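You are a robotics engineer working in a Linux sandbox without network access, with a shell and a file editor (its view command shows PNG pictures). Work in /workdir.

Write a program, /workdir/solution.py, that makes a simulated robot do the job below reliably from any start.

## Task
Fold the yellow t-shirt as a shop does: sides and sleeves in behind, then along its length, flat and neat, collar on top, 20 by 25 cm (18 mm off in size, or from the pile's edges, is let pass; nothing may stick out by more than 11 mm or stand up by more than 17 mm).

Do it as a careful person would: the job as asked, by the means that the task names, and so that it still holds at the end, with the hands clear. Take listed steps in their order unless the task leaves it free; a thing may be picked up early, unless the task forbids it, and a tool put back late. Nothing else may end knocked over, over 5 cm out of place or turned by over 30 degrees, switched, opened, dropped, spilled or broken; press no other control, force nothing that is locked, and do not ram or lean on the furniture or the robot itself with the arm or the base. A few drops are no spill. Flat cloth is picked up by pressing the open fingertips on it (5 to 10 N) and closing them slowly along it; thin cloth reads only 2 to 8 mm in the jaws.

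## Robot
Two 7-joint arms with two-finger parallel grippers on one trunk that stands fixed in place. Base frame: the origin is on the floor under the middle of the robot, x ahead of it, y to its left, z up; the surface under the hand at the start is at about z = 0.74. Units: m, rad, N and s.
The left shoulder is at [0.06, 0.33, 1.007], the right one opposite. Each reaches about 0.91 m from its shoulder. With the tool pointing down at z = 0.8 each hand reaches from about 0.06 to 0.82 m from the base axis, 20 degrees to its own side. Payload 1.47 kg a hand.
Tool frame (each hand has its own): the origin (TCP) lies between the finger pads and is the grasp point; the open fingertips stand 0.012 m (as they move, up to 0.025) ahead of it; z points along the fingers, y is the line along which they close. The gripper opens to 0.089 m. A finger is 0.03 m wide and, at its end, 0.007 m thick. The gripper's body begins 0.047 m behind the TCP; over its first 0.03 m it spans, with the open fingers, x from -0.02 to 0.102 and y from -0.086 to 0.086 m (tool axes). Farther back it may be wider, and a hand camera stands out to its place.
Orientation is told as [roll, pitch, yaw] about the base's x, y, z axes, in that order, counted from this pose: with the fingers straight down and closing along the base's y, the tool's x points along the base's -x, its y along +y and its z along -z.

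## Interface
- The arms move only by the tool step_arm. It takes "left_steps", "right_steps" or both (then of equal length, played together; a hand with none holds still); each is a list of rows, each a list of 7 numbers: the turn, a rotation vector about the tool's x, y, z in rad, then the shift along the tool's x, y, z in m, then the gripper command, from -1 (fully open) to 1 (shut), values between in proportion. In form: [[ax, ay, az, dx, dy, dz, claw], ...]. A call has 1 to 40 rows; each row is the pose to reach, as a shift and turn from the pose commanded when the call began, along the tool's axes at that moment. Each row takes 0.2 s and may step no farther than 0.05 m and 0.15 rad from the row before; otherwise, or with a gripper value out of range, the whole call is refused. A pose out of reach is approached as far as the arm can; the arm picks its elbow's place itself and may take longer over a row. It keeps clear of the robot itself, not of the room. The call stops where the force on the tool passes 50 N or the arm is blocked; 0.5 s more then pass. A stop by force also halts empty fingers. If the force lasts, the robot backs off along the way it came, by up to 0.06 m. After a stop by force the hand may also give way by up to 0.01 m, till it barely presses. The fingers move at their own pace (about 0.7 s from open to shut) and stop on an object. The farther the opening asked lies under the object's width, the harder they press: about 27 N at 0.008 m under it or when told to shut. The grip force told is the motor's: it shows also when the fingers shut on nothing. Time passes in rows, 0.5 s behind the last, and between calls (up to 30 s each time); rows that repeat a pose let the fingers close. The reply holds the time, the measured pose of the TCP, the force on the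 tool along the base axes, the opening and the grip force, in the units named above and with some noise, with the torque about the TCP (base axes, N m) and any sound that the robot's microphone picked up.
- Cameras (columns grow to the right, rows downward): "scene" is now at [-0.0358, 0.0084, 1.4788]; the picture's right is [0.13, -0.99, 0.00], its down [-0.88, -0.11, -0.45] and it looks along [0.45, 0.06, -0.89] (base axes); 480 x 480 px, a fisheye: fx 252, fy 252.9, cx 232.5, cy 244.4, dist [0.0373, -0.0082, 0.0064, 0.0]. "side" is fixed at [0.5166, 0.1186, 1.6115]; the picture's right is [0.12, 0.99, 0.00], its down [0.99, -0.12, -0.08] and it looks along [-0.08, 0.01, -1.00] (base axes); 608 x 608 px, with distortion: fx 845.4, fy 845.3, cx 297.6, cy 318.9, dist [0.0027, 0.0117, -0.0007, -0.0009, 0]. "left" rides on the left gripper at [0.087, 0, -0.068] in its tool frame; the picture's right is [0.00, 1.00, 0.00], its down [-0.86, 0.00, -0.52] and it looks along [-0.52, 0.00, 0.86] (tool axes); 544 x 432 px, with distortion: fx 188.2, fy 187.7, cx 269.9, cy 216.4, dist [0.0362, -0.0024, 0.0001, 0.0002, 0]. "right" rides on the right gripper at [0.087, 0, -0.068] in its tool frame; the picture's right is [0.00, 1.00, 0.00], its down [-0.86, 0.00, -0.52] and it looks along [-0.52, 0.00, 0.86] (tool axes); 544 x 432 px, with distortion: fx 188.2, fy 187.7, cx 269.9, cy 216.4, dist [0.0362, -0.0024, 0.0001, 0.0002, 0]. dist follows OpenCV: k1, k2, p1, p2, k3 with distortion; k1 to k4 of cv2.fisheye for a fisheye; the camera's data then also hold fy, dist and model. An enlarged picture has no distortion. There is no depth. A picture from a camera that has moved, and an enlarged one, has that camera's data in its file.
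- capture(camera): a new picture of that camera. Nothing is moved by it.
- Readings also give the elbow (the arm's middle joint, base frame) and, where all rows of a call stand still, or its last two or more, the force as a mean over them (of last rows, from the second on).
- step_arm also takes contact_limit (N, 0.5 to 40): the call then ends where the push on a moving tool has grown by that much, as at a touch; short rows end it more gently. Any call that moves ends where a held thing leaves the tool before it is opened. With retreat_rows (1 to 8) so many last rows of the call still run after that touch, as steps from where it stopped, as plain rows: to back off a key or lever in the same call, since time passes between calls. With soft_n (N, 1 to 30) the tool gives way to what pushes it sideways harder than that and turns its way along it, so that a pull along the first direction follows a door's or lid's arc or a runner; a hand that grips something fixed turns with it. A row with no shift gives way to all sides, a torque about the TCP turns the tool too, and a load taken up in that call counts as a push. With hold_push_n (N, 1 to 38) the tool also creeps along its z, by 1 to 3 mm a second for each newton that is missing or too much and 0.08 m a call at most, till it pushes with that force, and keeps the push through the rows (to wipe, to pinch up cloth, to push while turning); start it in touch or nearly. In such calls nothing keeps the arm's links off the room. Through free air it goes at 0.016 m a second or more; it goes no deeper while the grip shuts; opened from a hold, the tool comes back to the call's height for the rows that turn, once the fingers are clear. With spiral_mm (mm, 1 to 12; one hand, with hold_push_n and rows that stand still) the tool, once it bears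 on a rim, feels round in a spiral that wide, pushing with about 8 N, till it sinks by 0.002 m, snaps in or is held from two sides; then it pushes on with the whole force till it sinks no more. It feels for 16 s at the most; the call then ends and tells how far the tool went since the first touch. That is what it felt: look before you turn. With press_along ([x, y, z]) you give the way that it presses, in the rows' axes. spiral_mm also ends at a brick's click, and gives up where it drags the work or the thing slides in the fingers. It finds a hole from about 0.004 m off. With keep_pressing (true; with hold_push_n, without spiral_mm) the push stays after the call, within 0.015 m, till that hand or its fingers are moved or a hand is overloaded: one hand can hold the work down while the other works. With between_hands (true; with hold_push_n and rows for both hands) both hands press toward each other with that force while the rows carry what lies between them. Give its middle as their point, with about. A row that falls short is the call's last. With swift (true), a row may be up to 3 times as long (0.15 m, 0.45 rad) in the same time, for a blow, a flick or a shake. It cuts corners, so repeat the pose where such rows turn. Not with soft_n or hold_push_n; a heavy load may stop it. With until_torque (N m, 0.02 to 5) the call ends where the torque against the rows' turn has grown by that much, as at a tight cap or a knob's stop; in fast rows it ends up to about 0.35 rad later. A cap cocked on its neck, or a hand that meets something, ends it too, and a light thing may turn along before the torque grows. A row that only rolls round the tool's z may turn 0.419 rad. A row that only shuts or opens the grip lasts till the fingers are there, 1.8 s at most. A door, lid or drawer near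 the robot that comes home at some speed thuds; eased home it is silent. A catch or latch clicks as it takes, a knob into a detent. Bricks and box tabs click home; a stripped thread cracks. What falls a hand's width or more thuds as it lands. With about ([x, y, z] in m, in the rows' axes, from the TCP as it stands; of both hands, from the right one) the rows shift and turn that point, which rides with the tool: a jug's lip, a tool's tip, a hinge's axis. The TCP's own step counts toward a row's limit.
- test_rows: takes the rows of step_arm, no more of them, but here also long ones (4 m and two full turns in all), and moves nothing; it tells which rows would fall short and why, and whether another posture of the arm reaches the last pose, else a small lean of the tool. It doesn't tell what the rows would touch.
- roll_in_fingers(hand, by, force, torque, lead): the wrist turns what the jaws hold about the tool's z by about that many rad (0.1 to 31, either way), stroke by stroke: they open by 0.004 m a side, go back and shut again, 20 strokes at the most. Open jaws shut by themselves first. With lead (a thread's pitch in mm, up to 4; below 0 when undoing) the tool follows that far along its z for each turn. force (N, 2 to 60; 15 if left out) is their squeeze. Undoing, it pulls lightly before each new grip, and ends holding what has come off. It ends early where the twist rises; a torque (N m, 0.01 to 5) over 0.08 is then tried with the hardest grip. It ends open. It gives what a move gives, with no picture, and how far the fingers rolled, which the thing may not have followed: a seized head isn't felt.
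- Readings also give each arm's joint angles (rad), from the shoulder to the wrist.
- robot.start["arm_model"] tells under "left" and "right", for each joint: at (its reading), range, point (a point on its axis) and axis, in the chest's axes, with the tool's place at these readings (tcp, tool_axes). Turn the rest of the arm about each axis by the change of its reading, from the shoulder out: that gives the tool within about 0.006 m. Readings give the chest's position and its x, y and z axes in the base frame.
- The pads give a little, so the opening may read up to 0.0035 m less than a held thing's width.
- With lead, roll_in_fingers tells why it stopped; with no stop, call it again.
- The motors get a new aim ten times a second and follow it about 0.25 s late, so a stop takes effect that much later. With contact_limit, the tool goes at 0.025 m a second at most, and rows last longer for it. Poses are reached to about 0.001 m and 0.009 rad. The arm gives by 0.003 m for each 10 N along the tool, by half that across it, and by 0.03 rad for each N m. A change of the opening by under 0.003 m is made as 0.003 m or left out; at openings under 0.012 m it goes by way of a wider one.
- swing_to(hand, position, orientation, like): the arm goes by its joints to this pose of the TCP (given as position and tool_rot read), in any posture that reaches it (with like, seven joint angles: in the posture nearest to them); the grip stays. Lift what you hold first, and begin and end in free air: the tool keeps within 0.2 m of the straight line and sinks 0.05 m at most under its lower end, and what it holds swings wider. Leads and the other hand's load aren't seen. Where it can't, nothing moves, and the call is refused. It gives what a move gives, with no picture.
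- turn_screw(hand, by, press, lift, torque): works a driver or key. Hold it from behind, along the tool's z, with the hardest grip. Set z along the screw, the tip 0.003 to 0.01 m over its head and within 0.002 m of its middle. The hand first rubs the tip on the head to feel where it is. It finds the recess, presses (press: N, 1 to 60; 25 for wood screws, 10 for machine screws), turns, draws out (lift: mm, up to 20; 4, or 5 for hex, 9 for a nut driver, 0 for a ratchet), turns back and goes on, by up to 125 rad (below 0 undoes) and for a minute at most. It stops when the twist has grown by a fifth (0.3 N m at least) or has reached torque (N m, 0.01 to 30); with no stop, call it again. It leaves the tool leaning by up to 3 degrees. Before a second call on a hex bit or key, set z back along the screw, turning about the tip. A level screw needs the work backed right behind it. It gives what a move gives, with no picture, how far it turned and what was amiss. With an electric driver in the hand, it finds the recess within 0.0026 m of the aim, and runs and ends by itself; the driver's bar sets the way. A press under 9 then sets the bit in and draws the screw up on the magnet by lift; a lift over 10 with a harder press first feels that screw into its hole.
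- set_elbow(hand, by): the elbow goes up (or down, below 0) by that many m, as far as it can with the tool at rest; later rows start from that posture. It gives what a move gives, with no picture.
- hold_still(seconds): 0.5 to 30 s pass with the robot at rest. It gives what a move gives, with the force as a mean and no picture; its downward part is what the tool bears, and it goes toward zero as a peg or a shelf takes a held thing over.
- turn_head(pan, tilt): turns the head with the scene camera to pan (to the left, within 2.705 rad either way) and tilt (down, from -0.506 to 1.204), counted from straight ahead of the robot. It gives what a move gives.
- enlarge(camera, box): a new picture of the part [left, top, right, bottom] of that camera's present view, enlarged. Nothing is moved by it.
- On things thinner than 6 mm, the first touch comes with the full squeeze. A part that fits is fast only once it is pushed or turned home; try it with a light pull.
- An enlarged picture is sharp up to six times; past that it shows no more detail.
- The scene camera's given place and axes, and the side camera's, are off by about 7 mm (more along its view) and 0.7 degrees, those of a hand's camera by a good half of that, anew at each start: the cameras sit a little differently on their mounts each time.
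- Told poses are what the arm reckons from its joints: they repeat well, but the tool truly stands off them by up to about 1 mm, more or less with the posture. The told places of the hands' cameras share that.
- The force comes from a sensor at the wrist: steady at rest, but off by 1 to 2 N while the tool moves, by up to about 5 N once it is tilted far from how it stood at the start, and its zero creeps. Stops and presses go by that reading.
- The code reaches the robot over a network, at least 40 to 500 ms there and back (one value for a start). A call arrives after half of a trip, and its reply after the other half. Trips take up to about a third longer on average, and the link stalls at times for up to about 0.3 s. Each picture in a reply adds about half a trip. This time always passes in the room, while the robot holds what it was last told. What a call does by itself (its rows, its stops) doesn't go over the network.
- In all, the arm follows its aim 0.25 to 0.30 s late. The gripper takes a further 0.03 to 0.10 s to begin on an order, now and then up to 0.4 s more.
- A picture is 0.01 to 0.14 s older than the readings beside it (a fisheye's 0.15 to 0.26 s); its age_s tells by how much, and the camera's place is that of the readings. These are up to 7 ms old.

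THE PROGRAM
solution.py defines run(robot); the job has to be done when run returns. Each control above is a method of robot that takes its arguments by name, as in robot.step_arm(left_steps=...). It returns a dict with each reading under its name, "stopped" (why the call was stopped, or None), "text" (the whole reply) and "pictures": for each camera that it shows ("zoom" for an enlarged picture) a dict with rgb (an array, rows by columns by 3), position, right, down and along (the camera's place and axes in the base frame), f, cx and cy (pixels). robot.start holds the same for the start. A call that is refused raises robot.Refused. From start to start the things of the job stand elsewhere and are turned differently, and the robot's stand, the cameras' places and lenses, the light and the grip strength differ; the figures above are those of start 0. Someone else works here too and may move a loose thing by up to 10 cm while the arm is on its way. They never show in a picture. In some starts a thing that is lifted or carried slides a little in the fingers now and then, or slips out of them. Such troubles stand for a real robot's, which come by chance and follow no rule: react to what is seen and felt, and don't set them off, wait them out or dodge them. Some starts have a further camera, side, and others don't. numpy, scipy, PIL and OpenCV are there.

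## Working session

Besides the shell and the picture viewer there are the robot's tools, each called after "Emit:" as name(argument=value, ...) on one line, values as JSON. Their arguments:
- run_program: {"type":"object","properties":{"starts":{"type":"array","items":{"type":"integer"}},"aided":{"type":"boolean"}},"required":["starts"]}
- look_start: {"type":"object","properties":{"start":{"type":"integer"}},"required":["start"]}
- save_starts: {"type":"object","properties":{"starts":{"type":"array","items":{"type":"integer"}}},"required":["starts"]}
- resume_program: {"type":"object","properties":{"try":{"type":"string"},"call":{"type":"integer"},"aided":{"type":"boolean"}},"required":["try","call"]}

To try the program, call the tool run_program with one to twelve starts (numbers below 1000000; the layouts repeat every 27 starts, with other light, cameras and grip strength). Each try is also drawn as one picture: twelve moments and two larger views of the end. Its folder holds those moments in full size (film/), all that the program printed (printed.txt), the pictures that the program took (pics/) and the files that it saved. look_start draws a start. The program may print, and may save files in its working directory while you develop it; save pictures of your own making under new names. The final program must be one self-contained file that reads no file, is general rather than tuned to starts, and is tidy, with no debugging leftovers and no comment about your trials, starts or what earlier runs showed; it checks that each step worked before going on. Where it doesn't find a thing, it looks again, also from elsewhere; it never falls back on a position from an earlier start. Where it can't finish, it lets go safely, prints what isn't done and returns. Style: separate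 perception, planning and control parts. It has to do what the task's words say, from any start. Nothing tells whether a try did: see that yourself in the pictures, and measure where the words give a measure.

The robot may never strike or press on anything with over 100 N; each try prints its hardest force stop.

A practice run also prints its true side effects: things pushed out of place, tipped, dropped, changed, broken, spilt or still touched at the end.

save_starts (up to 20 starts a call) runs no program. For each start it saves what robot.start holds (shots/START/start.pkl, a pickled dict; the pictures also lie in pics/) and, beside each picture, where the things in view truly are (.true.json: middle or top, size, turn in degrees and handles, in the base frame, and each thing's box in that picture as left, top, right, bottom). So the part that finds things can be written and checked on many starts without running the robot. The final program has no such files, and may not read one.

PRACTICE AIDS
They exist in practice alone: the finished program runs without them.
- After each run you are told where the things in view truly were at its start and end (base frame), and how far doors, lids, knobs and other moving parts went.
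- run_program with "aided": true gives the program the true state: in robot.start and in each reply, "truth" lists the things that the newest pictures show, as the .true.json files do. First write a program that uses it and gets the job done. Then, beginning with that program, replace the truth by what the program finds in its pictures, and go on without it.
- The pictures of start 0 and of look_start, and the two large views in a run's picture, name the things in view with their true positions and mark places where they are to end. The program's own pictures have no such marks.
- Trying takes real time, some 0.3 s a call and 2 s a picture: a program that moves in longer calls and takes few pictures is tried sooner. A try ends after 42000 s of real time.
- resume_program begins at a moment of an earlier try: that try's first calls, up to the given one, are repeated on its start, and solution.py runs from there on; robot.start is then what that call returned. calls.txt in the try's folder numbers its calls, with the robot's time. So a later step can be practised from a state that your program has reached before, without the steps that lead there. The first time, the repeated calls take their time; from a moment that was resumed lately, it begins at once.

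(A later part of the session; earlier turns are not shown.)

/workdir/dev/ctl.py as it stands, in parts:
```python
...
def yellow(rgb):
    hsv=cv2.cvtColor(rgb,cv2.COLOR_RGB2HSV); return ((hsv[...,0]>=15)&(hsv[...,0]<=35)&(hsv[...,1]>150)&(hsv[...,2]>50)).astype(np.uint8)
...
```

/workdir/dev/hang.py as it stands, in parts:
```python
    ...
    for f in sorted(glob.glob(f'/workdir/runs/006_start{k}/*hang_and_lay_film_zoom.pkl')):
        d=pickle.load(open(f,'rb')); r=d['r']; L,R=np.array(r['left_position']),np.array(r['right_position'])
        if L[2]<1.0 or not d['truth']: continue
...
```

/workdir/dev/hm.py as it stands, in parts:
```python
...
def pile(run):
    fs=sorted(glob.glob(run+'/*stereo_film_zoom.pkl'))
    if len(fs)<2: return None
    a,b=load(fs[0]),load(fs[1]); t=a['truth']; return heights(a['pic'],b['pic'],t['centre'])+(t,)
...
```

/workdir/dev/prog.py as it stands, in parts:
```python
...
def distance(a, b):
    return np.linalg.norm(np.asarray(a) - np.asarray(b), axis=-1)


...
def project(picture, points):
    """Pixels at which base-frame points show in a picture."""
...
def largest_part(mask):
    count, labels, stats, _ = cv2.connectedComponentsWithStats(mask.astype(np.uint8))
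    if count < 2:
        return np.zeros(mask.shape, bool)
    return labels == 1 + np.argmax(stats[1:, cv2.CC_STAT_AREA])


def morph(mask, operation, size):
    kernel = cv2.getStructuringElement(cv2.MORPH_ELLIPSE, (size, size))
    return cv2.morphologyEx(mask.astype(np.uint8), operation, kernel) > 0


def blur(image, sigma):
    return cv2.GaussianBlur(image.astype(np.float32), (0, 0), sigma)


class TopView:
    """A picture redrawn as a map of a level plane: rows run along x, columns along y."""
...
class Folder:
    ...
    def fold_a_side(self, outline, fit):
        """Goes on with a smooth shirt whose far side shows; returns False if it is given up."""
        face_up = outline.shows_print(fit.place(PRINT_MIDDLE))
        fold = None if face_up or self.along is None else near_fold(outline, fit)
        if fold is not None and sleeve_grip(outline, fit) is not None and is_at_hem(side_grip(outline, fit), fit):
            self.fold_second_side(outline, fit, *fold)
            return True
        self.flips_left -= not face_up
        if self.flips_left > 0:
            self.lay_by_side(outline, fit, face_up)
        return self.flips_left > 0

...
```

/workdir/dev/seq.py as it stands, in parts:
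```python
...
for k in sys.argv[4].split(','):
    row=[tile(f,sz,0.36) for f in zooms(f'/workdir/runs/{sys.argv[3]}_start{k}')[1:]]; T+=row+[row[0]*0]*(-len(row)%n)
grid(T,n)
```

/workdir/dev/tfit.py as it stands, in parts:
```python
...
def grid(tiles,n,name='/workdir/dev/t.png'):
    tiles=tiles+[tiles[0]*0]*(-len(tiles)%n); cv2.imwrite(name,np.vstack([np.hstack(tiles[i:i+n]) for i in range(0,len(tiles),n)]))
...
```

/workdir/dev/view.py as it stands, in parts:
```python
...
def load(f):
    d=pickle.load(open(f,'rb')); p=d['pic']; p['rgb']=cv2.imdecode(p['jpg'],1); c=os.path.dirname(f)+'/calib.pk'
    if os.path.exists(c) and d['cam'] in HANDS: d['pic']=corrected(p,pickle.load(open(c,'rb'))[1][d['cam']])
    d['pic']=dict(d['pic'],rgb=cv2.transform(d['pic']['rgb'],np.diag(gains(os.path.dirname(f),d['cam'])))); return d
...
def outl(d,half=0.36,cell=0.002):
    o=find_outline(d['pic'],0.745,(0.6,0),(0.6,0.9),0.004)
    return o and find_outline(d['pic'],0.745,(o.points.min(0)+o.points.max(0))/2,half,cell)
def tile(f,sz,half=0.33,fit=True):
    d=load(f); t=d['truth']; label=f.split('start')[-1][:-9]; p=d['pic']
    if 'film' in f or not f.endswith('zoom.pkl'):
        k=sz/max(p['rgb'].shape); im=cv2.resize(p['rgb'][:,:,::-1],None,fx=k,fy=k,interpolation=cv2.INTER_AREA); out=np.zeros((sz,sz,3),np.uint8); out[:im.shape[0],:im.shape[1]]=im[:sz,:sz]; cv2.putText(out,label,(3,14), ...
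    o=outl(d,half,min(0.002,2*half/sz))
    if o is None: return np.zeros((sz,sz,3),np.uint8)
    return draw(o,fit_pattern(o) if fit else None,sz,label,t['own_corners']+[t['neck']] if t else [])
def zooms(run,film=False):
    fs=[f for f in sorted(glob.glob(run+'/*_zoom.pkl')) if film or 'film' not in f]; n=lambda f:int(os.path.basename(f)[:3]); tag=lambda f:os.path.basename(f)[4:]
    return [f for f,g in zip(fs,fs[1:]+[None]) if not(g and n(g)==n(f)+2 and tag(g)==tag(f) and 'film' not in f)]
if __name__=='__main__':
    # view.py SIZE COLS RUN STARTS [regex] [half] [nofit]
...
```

View /workdir/dev/t1.png

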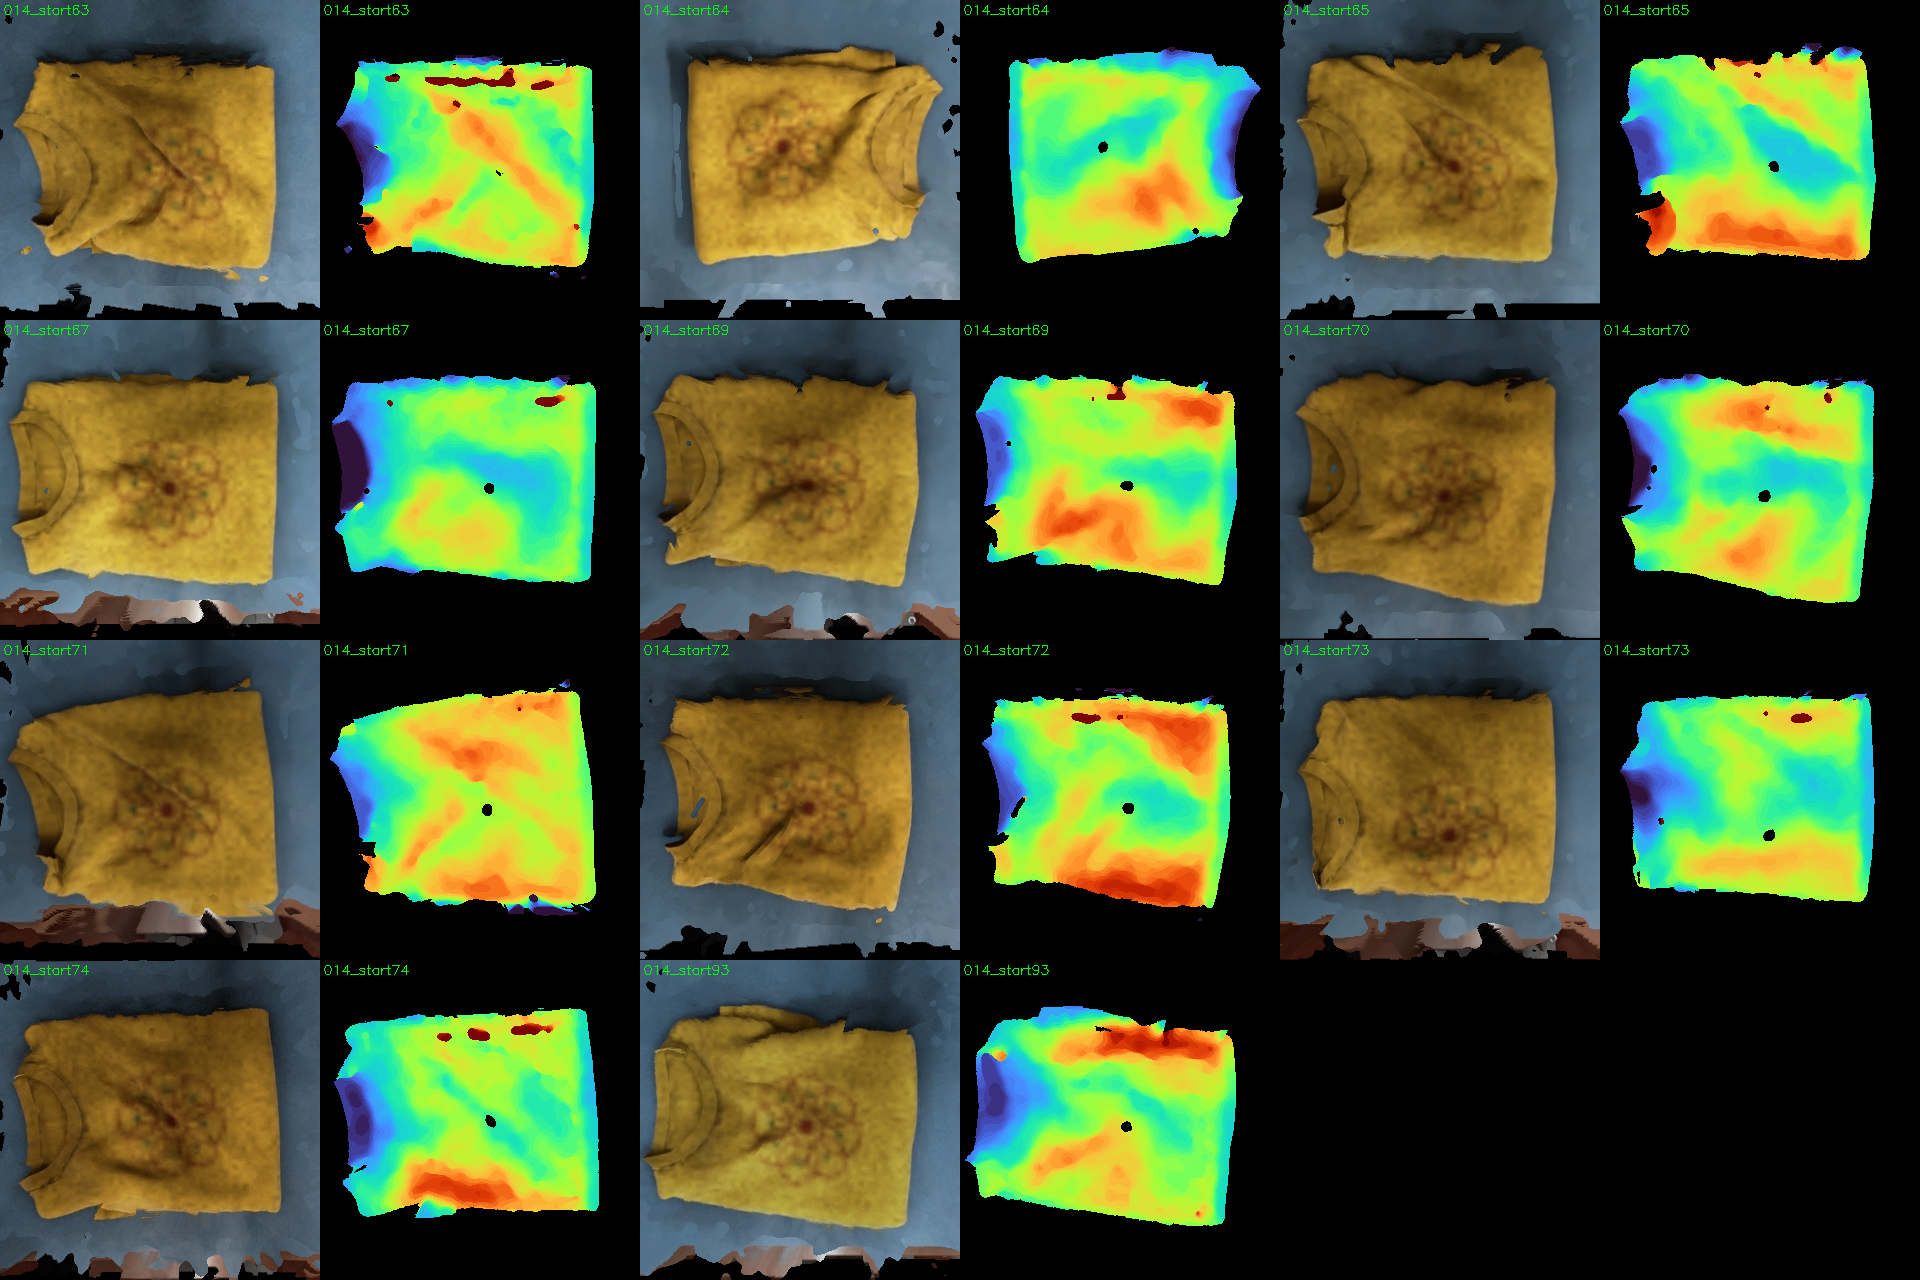

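```bash
cd /workdir/dev; cat > t17.py <<'EOF'
from view import *
W=int(sys.argv[1]); T=[]
for k in sys.argv[4].split(','):
    fs=zooms(f'/workdir/runs/{sys.argv[3]}_start{k}',True); i=max(i for i,f in enumerate(fs) if 'second_side' in f)
    a,b=[load(f) for f in (fs[i-1],fs[i+1])]; ims=[]
    for d,h in((a,0.2),(b,0.125)):
        o=outl(d); c=(o.points.min(0)+o.points.max(0))/2; v=TopView(d['pic'],0.748,c,(h,0.265),0.53/W); im=v.rgb.copy()
        for p in d['truth']['own_corners']: cv2.drawMarker(im,tuple(((np.array(p[:2])-v.origin)/v.cell)[::-1].astype(int).tolist()),(0,0,255),0,8)
        im=np.ascontiguousarray(im[::-1,::-1,::-1]); g=150/np.median(im[...,2][v.yellow[::-1,::-1]]); ims.append(np.clip(im*g,0,255).astype(np.uint8)[:,:W-1])
    im=np.vstack(ims); cv2.putText(im,k,(3,16),0,0.6,(0,255,0),1); T.append(im)
grid(T,int(sys.argv[2]))
EOF
python t17.py 480 4 014 63,65,72,74,93,69,67,73
```

```text
(no output)
```

View /workdir/dev/t.png

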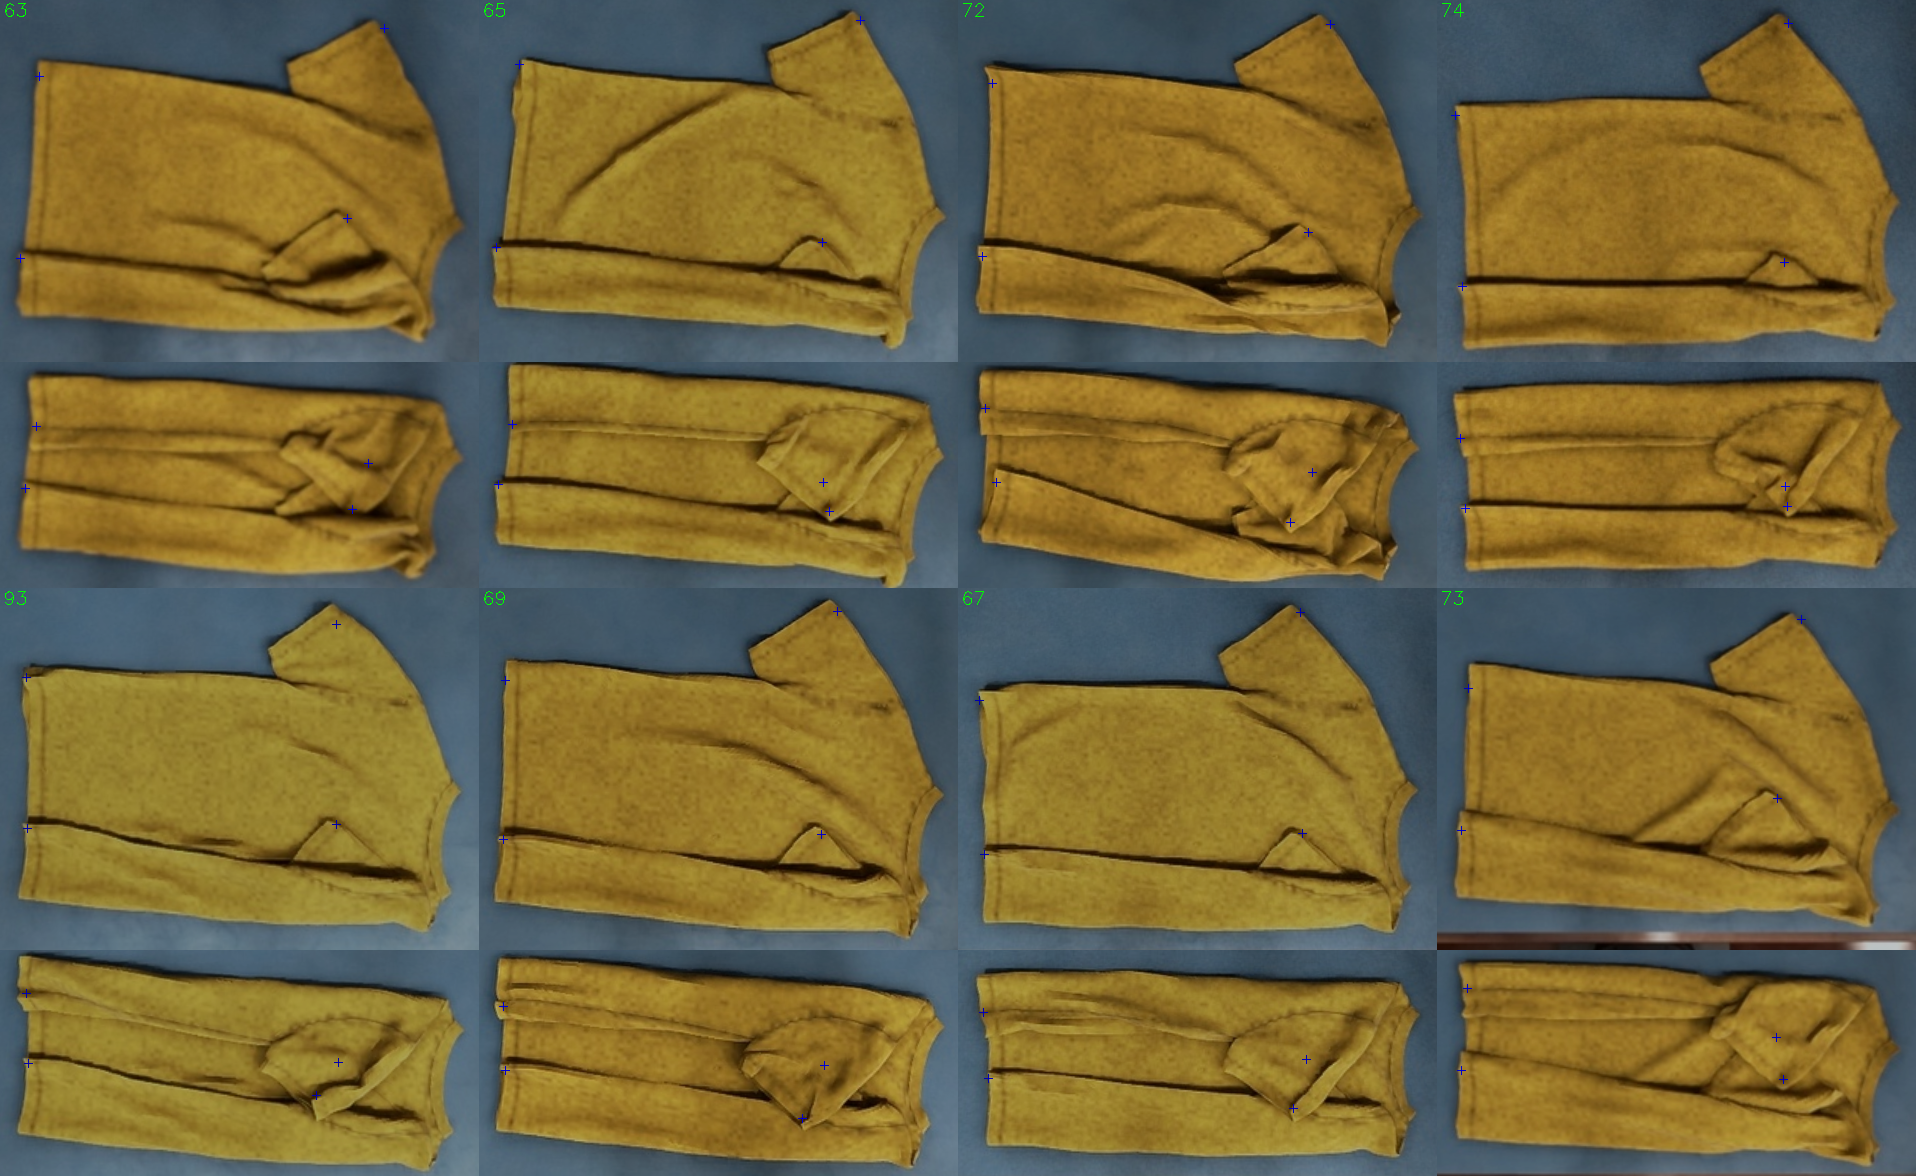

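```bash
cd /workdir/dev; cat > t18.py <<'EOF'
from view import *
import ast
for r in sorted(sum([glob.glob('/workdir/runs/'+a+'_start*') for a in sys.argv[1:]],[])):
    L=open(r+'/log.txt').read().split('\n'); out=[]
    for i,l in enumerate(L):
        if not l.startswith('lay_by_side'): continue
        nums=lambda s:[float(x) for x in re.findall(r'-?\d+\.?\d*',s)]
        n=np.array(nums(l)[13:15]); g=ast.literal_eval(L[i+2].split('grips')[1]); h=min(g,key=lambda h:distance(g[h][0],n)); p,o=map(np.array,g[h]); ac=o[::-1]*[1,-1]
        steps=[s for s in L[i+3:i+16] if 'step_arm' in s]; f=lambda s:nums(s.split('|'+h[0])[1].split('|')[0])
        try:
            pin=f(steps[2]); ws=[f(s)[6] for s in steps[2:7] if '|'+h[0] in s]
            nxt=[s for s in L[i+1:] if s.startswith('survey')][0]; n2=nums(nxt)[13:15]; end=[f(s) for s in steps if '|'+h[0] in s][6]
        except Exception as e: continue
        out.append('plan %.0f pinch %.0f,%.0f w%s -> neck x %.0f'%(abs((p-n)@ac)*1e3,abs((np.array(pin[:2])-n)@ac)*1e3,(np.array(pin[:2])-n)@o*1e3,[round(w*1e4) for w in ws[::2]],(n2[0]-end[0])*1e3))
    print(r[-8:],' | '.join(out[:2]))
EOF
python t18.py 014; cat > t19.py <<'EOF'
from view import *
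T=[]
for k in sys.argv[2].split(','):
    r=f'/workdir/runs/{sys.argv[1]}_start{k}'; fs=zooms(r,True); i=max(i for i,f in enumerate(fs) if 'second_side' in f)
    for f in (fs[i-4],fs[i-1]):
        d=load(f); n=np.array(d['truth']['neck'][:2]); v=TopView(d['pic'],0.748,n+[0.06*(f==fs[i-4])-0.02,0.04],0.12,0.0008); im=np.ascontiguousarray(v.rgb[::-1,::-1,::-1]); im=np.clip(im*(150/np.median(im[...,2][v.yellow[::-1,::-1]])),0,255).astype(np.uint8); cv2.putText(im,k,(3,16),0,0.6,(0,255,0),1); T.append(im)
grid(T,6)
EOF
python t19.py 014 63,65,73,67,69,70
```

```text
_start63 plan 155 pinch 157,-50 w[24, 24, 24] -> neck x 97 | plan 130 pinch 129,-46 w[32, 32, 32] -> neck x 34
_start64 plan 136 pinch 138,-43 w[40, 36, 36] -> neck x 76
_start65 plan 146 pinch 149,-60 w[40, 40, 36] -> neck x 90 | plan 135 pinch 135,-46 w[40, 23, 23] -> neck x 61
_start67 plan 144 pinch 147,-55 w[23, 23, 23] -> neck x 86 | plan 132 pinch 133,-42 w[32, 37, 32] -> neck x 78
_start68 plan 145 pinch 148,-58 w[40, 23, 23] -> neck x 90 | plan 130 pinch 131,-43 w[36, 36, 36] -> neck x 82
_start69 plan 160 pinch 164,-52 w[36, 41, 36] -> neck x 98 | plan 131 pinch 132,-42 w[43, 24, 24] -> neck x 74
_start70 plan 145 pinch 144,-50 w[40, 40, 36] -> neck x 80 | plan 128 pinch 127,-39 w[52, 29, 29] -> neck x 74
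_start71 plan 144 pinch 142,-53 w[28, 28, 28] -> neck x 77 | plan 125 pinch 129,-43 w[36, 24, 24] -> neck x 69
_start72 plan 151 pinch 152,-51 w[45, 27, 27] -> neck x 82 | plan 126 pinch 126,-46 w[53, 25, 25] -> neck x 65
_start73 plan 146 pinch 146,-51 w[35, 35, 35] -> neck x 104 | plan 123 pinch 125,-47 w[46, 32, 32] -> neck x 34
_start74 plan 147 pinch 149,-62 w[44, 31, 31] -> neck x 83 | plan 128 pinch 129,-50 w[31, 37, 37] -> neck x 76
_start93 plan 133 pinch 131,-62 w[43, 43, 43] -> neck x 85 | plan 133 pinch 133,-46 w[43, 24, 24] -> neck x 76
```

View /workdir/dev/t.png

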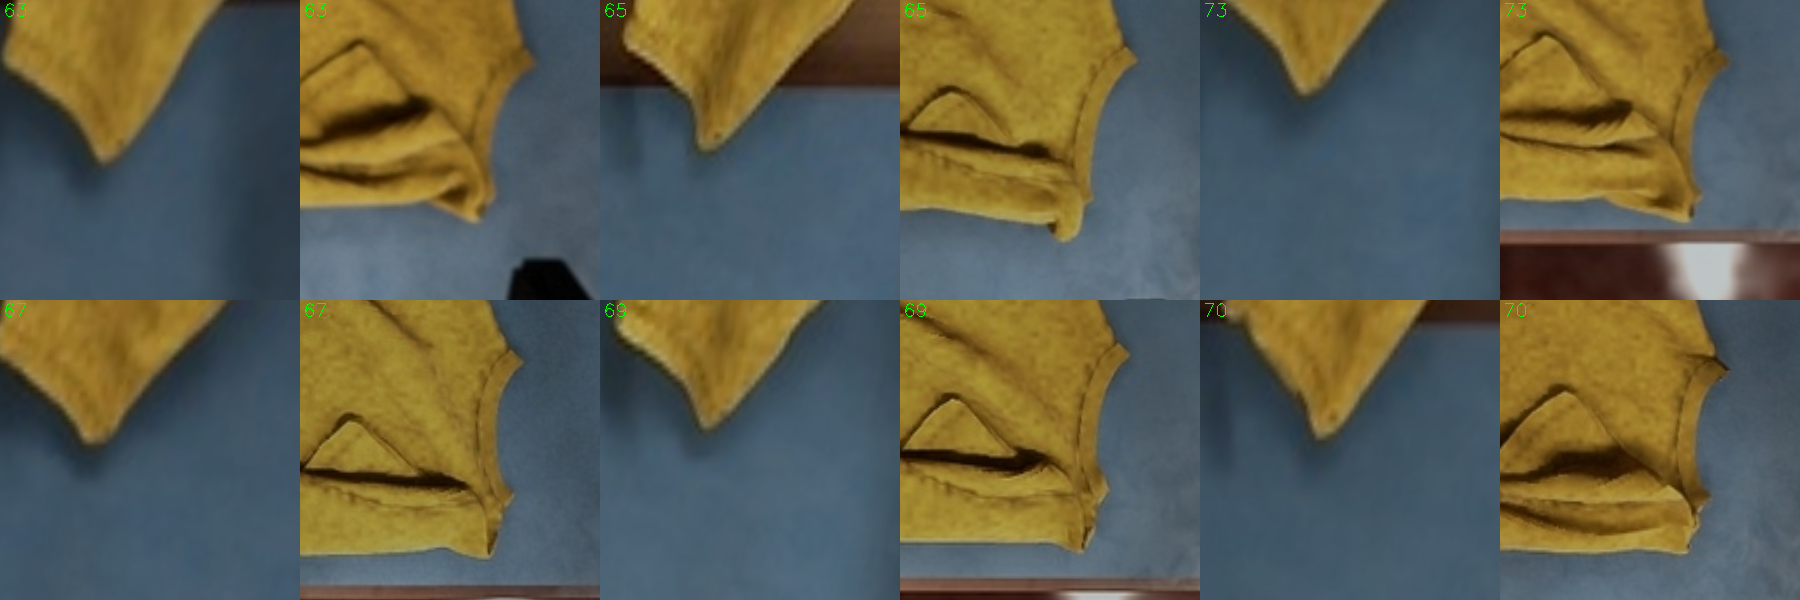

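```bash
cd /workdir/dev; cat > t20.py <<'EOF'
from view import *
T=[]
for k in sys.argv[2].split(','):
    r=f'/workdir/runs/{sys.argv[1]}_start{k}'; fs=zooms(r,True); i=max(i for i,f in enumerate(fs) if 'second_side' in f); s=k
    for f in fs[i-4:i]:
        d=load(f); t=d['truth']; n=np.array(t['neck']); h=np.array(d['r']['right_position']); S=np.array(t['own_corners'][2:]); S=S[np.argmin(distance(S,h))]
        s+=' | neck %s tip %s'%(((n-h)*1e3).round().astype(int),((S-h)*1e3).round().astype(int)) if 'film' in f else ' | neck %s'%n
        if 'film' in f and len(T)%3<3:
            u,v=project(d['pic'],n+[0,0.04,0]).astype(int); im=d['pic']['rgb'][max(v-70,0):v+70,max(u-70,0):u+70,::-1]; im=cv2.resize(im,(280,280),interpolation=cv2.INTER_CUBIC); cv2.putText(im,k,(3,16),0,0.6,(0,255,0),1); T.append(im)
    print(s)
grid(T,6)
EOF
python t20.py 014 63,73,65,67,69,70
```

```text
63 | neck [ -17  -21 -120] tip [  46   43 -105] | neck [ 31 -32 -37] tip [ 91  65 -34] | neck [ 30 -32 -37] tip [ 91  65 -35] | neck [ 0.445 -0.314  0.742]
73 | neck [ -22  -23 -118] tip [  61   46 -112] | neck [ 33 -27 -37] tip [ 97  83 -35] | neck [ 33 -28 -37] tip [ 98  83 -35] | neck [ 0.459 -0.31   0.742]
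65 | neck [ -36  -17 -136] tip [  52   33 -112] | neck [ 58 -36 -37] tip [ 86  67 -29] | neck [ 58 -37 -37] tip [ 85  67 -30] | neck [ 0.471 -0.319  0.742]
67 | neck [ -25  -19 -138] tip [  45   49 -106] | neck [ 74 -24 -41] tip [ 81  84 -38] | neck [ 73 -24 -41] tip [ 80  84 -38] | neck [ 0.502 -0.313  0.742]
69 | neck [ -14  -23 -136] tip [  58   41 -105] | neck [ 71 -28 -40] tip [ 88  80 -38] | neck [ 70 -28 -42] tip [ 86  80 -38] | neck [ 0.498 -0.32   0.742]
70 | neck [   2  -19 -134] tip [  47   32 -111] | neck [ 69 -30 -35] tip [ 96  63 -36] | neck [ 70 -30 -35] tip [ 97  63 -35] | neck [ 0.485 -0.313  0.742]
```

View /workdir/dev/t.png

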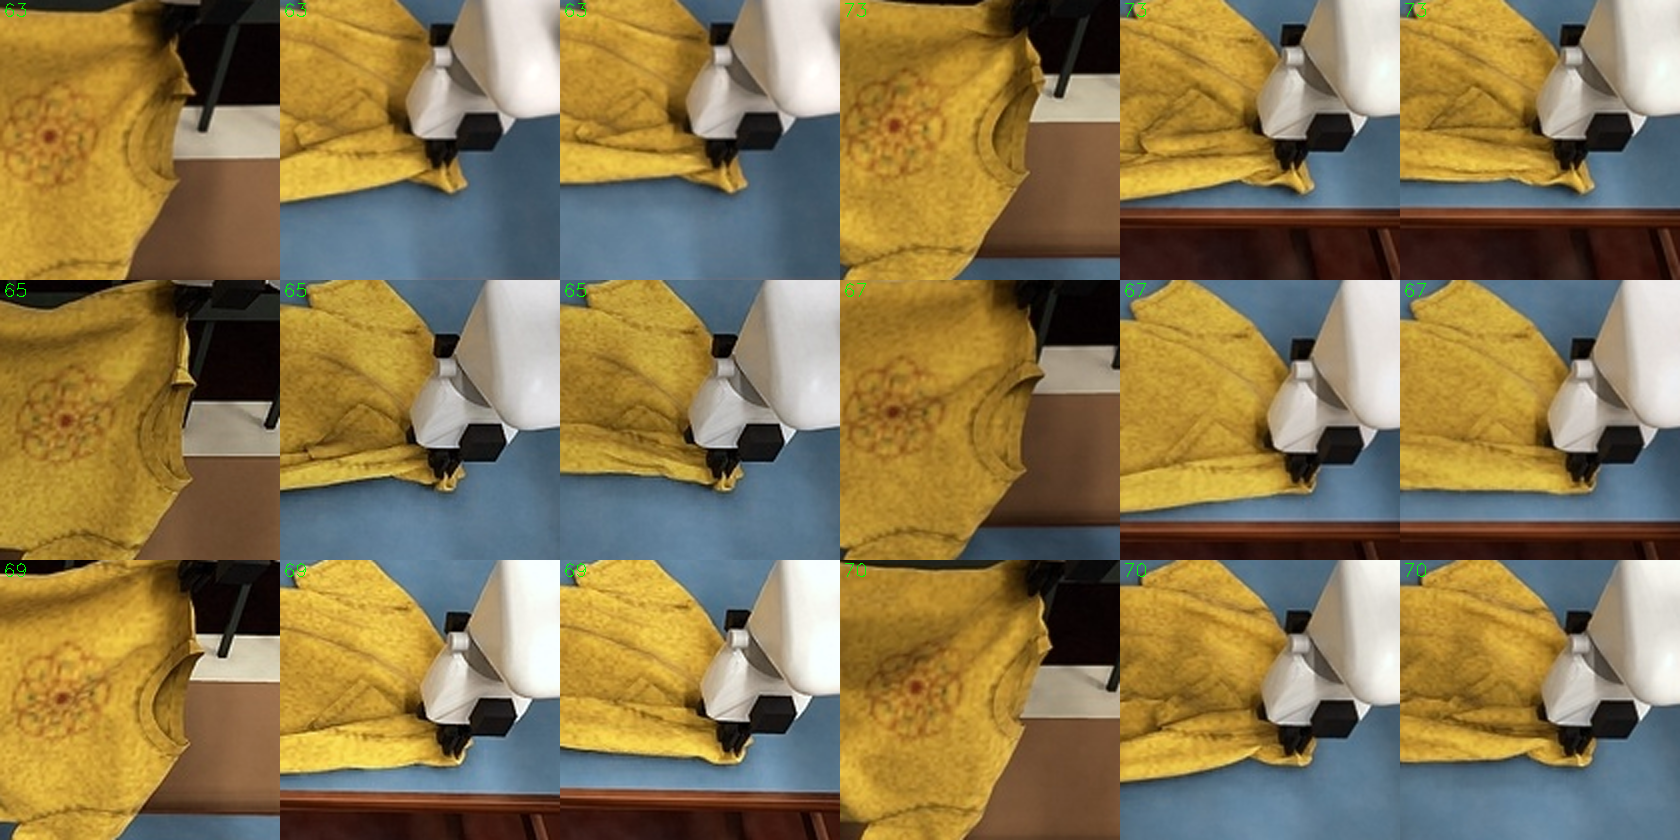

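```bash
cd /workdir/dev; grep -B4 -A14 Setback ../runs/014_start69/log.txt | cut -c1-330; cat > t21.py <<'EOF'
from view import *
import time
from scipy.ndimage import median_filter
def height_map(pictures,z0,centre,cell=0.0015,sig=4):
    levels=np.arange(-0.003,0.066,0.0015); S=[]
    for h in levels:
        grains=[]
        for p in pictures:
            light=np.log(TopView(p,z0+h,centre,0.17,cell).rgb.sum(2)+10.); grain=blur(light,0.5)-blur(light,2.0); grains.append(grain/np.sqrt(blur(grain**2,2)+1e-5))
        S.append(np.mean([blur(a*b,sig)/np.sqrt(blur(a*a,sig)*blur(b*b,sig)) for a,b in zip(grains,grains[1:]+grains[:1])],0))
    S=np.array(S); return median_filter(levels[S.argmax(0)],5),S.max(0)
if __name__=='__main__':
  T=[]
  for r in sum([sorted(glob.glob('/workdir/runs/'+x.replace('_','_start'))) for x in sys.argv[1:]],[]):
    fs=sorted(glob.glob(r+'/*stereo_film_zoom.pkl'))
    if len(fs)<2: continue
    D=[load(f) for f in fs]; t=D[0]['truth']; t0=time.time(); H,S=height_map([d['pic'] for d in D],0.74,t['centre']); v=TopView(D[0]['pic'],0.76,t['centre'],0.17,0.0015)
    m=largest_part(morph(v.yellow,cv2.MORPH_CLOSE,9)); inner=morph(m,cv2.MORPH_ERODE,7); out=[]
    for c in (0.3,0.5,0.6):
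        ok=inner&(S>c); out.append((round(ok.sum()/inner.sum(),2),*np.round(np.percentile(H[ok],[50,99,99.8,100])*1e3).astype(int).tolist()))
    print(r[-11:],'top',round((t['top_z']-0.74)*1e3),*out,'%.1fs'%(time.time()-t0))
    T.append((cv2.applyColorMap(np.clip(H*5000,0,255).astype(np.uint8),cv2.COLORMAP_TURBO)*(inner&(S>0.5))[...,None])[::-1,::-1])
  grid(T,8)
EOF
python t21.py '014_*' '013_*' '010_*'
```

```text
take t 199.7 [[0.506, 0.142, 0.748], [0.576, 0.144, 0.75], [0.453, -0.186, 0.775], [0.511, -0.21, 0.745]] [0.498, -0.32, 0.742] top 0.775 open 0.5
   grips {'right': ([0.569, -0.33], [-0.09, -1.0]), 'left': ([0.416, -0.313], [-0.09, -1.0])}
  [105] step_arm t205.8 w5906 |l [0.405, -0.223, 0.871] F[-0.4, 0.4, -0.8] o0.0468 q[1.1, 0.6, 0.1, 1.6, -0.8, 0.9, 1.5] |r [0.562, -0.315, 0.867] F[0.3, -0.2, -0.7] o0.0476 q[-2.0, -0.7, 1.8, 2.0, 0.9, 1.1, -0.5] 
     TEXT ['left hand out of reach, approached as far as the arm can: row 18 (row 18: the arm would meet the other arm; short by 0.044 m and 0.035 rad)']
Setback: an arm fell short of its pose
let_go t 205.8 [[0.506, 0.142, 0.748], [0.576, 0.144, 0.75], [0.453, -0.186, 0.775], [0.511, -0.21, 0.745]] [0.498, -0.32, 0.742] top 0.775 open 0.5
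  [106] step_arm t210.0 w5921 |l [0.415, 0.501, 1.04] F[-0.3, 0.2, 0.1] o0.0864 q[0.5, -0.4, -0.8, 2.1, -0.3, 1.4, -0.2] |r [0.419, -0.499, 1.042] F[0.0, -0.3, -0.5] o0.0888 q[-1.7, -0.6, 1.0, 2.1, 0.5, 1.4, -0.9] 
  [107] swing_to t212.8 w5935 |r [0.42, -0.5, 1.042] F[-0.1, -0.2, -0.3] o0.0888 q[-0.1, -0.3, -0.3, 2.1, -0.1, 1.3, -0.4] 
survey t 212.8 [[0.506, 0.142, 0.748], [0.576, 0.144, 0.75], [0.453, -0.186, 0.775], [0.511, -0.21, 0.745]] [0.498, -0.32, 0.742] top 0.775 open 0.5
  [109] step_arm t216.1 w5948 |r [0.46, -0.095, 1.168] F[0.4, -0.6, -0.7] o0.0888 q[0.1, -0.3, 0.4, 1.8, -0.1, 1.3, 0.5] 
fold_length t 216.1 [[0.506, 0.142, 0.748], [0.576, 0.144, 0.75], [0.453, -0.186, 0.775], [0.511, -0.21, 0.745]] [0.498, -0.32, 0.742] top 0.775 open 0.5
take t 216.1 [[0.506, 0.142, 0.748], [0.576, 0.144, 0.75], [0.453, -0.186, 0.775], [0.511, -0.21, 0.745]] [0.498, -0.32, 0.742] top 0.775 open 0.5
   grips {'right': ([0.569, -0.33], [-0.09, -1.0]), 'left': ([0.416, -0.312], [-0.09, -1.0])}
  [111] step_arm t221.9 w5971 |l [0.404, -0.309, 0.851] F[-0.7, 0.2, -1.2] o0.0448 q[1.2, 0.9, 0.1, 1.2, -0.8, 1.0, 1.5] |r [0.57, -0.328, 0.849] F[0.2, -0.4, -0.5] o0.0444 q[-0.1, 0.3, 0.1, 2.1, 0.0, 0.8, 0.0] 
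  [114] step_arm t224.6 w6006 |l [0.404, -0.309, 0.769] F[-1.3, 2.1, 5.9] o0.0452 q[1.2, 1.0, 0.1, 1.2, -0.8, 0.9, 1.6] |r [0.571, -0.328, 0.766] F[-1.4, 0.0, 6.0] o0.0452 q[-0.1, 0.4, 0.1, 2.1, 0.0, 0.6, 0.0] 
  [115] step_arm t226.6 w6088 |l [0.406, -0.288, 0.771] F[-1.0, -1.5, 5.2] o0.0052 q[1.2, 0.9, 0.0, 1.3, -0.9, 0.8, 1.7] |r [0.573, -0.308, 0.768] F[0.1, -2.1, 6.1] o0.0052 q[-0.1, 0.4, 0.1, 2.1, 0.0, 0.6, 0.1] 
  [116] step_arm t232.3 w6313 |l [0.454, 0.206, 0.782] F[-0.2, -1.5, -0.1] o0.0032 q[-0.0, 0.1, 0.2, 2.6, 1.2, 0.4, -0.9] |r [0.61, 0.184, 0.786] F[0.0, -0.6, -0.3] o0.0020 q[0.7, 1.0, 0.1, 1.0, -0.2, 0.8, 0.9] 
  [118] step_arm t235.9 w6391 |l [0.457, 0.246, 0.887] F[-0.6, -1.1, -0.1] o0.0396 q[-0.1, -0.2, 0.1, 2.6, 0.8, 0.7, -0.6] |r [0.611, 0.221, 0.888] F[0.3, -0.5, -0.5] o0.0400 q[0.7, 0.9, 0.1, 1.1, -0.2, 0.7, 1.0] 
  [119] step_arm t238.1 w6398 |l [0.415, 0.5, 1.04] F[-0.3, 0.4, 0.1] o0.0888 q[-0.5, -0.3, 0.0, 2.1, 0.0, 1.3, -0.5] 
014_start63 top 49 (np.float64(0.99), 27, 62, 64, 64) (np.float64(0.96), 27, 62, 64, 64) (np.float64(0.92), 27, 62, 64, 64) 0.5s
014_start64 top 41 (np.float64(1.0), 26, 39, 39, 40) (np.float64(0.99), 26, 39, 39, 40) (np.float64(0.98), 26, 39, 39, 40) 0.4s
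014_start65 top 47 (np.float64(1.0), 26, 42, 44, 44) (np.float64(0.99), 26, 42, 44, 44) (np.float64(0.99), 26, 42, 44, 44) 0.4s
014_start67 top 35 (np.float64(1.0), 23, 32, 33, 58) (np.float64(1.0), 23, 32, 33, 58) (np.float64(0.99), 23, 32, 33, 58) 0.4s
014_start69 top 41 (np.float64(1.0), 27, 42, 56, 63) (np.float64(0.99), 27, 42, 58, 63) (np.float64(0.97), 27, 42, 58, 63) 0.4s
014_start70 top 40 (np.float64(1.0), 26, 38, 38, 52) (np.float64(0.99), 26, 38, 38, 38) (np.float64(0.98), 26, 38, 38, 38) 0.4s
014_start71 top 39 (np.float64(1.0), 30, 39, 40, 40) (np.float64(0.99), 30, 39, 40, 40) (np.float64(0.98), 30, 39, 40, 40) 0.4s
014_start72 top 45 (np.float64(1.0), 28, 45, 64, 64) (np.float64(0.97), 28, 45, 64, 64) (np.float64(0.95), 28, 45, 64, 64) 0.4s
014_start73 top 37 (np.float64(1.0), 23, 33, 34, 64) (np.float64(0.99), 23, 33, 34, 64) (np.float64(0.98), 23, 33, 34, 64) 0.4s
014_start74 top 44 (np.float64(1.0), 24, 45, 63, 64) (np.float64(0.99), 24, 45, 63, 64) (np.float64(0.96), 24, 51, 63, 64) 0.4s
014_start93 top 47 (np.float64(1.0), 26, 46, 48, 48) (np.float64(0.99), 26, 46, 48, 48) (np.float64(0.97), 26, 46, 48, 48) 0.4s
13_start120 top 45 (np.float64(1.0), 23, 39, 40, 60) (np.float64(0.98), 23, 39, 40, 40) (np.float64(0.96), 23, 39, 40, 40) 0.4s
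013_start54 top 45 (np.float64(1.0), 27, 44, 64, 64) (np.float64(0.97), 27, 44, 64, 64) (np.float64(0.95), 27, 44, 64, 64) 0.4s
013_start58 top 42 (np.float64(1.0), 27, 39, 40, 60) (np.float64(0.98), 27, 39, 40, 40) (np.float64(0.95), 27, 39, 40, 40) 0.4s
010_start47 top 44 (np.float64(1.0), 28, 42, 49, 63) (np.float64(0.96), 28, 42, 44, 63) (np.float64(0.93), 28, 42, 44, 63) 0.4s
010_start49 top 38 (np.float64(1.0), 27, 38, 38, 40) (np.float64(0.99), 27, 38, 38, 40) (np.float64(0.98), 27, 38, 38, 40) 0.4s
```

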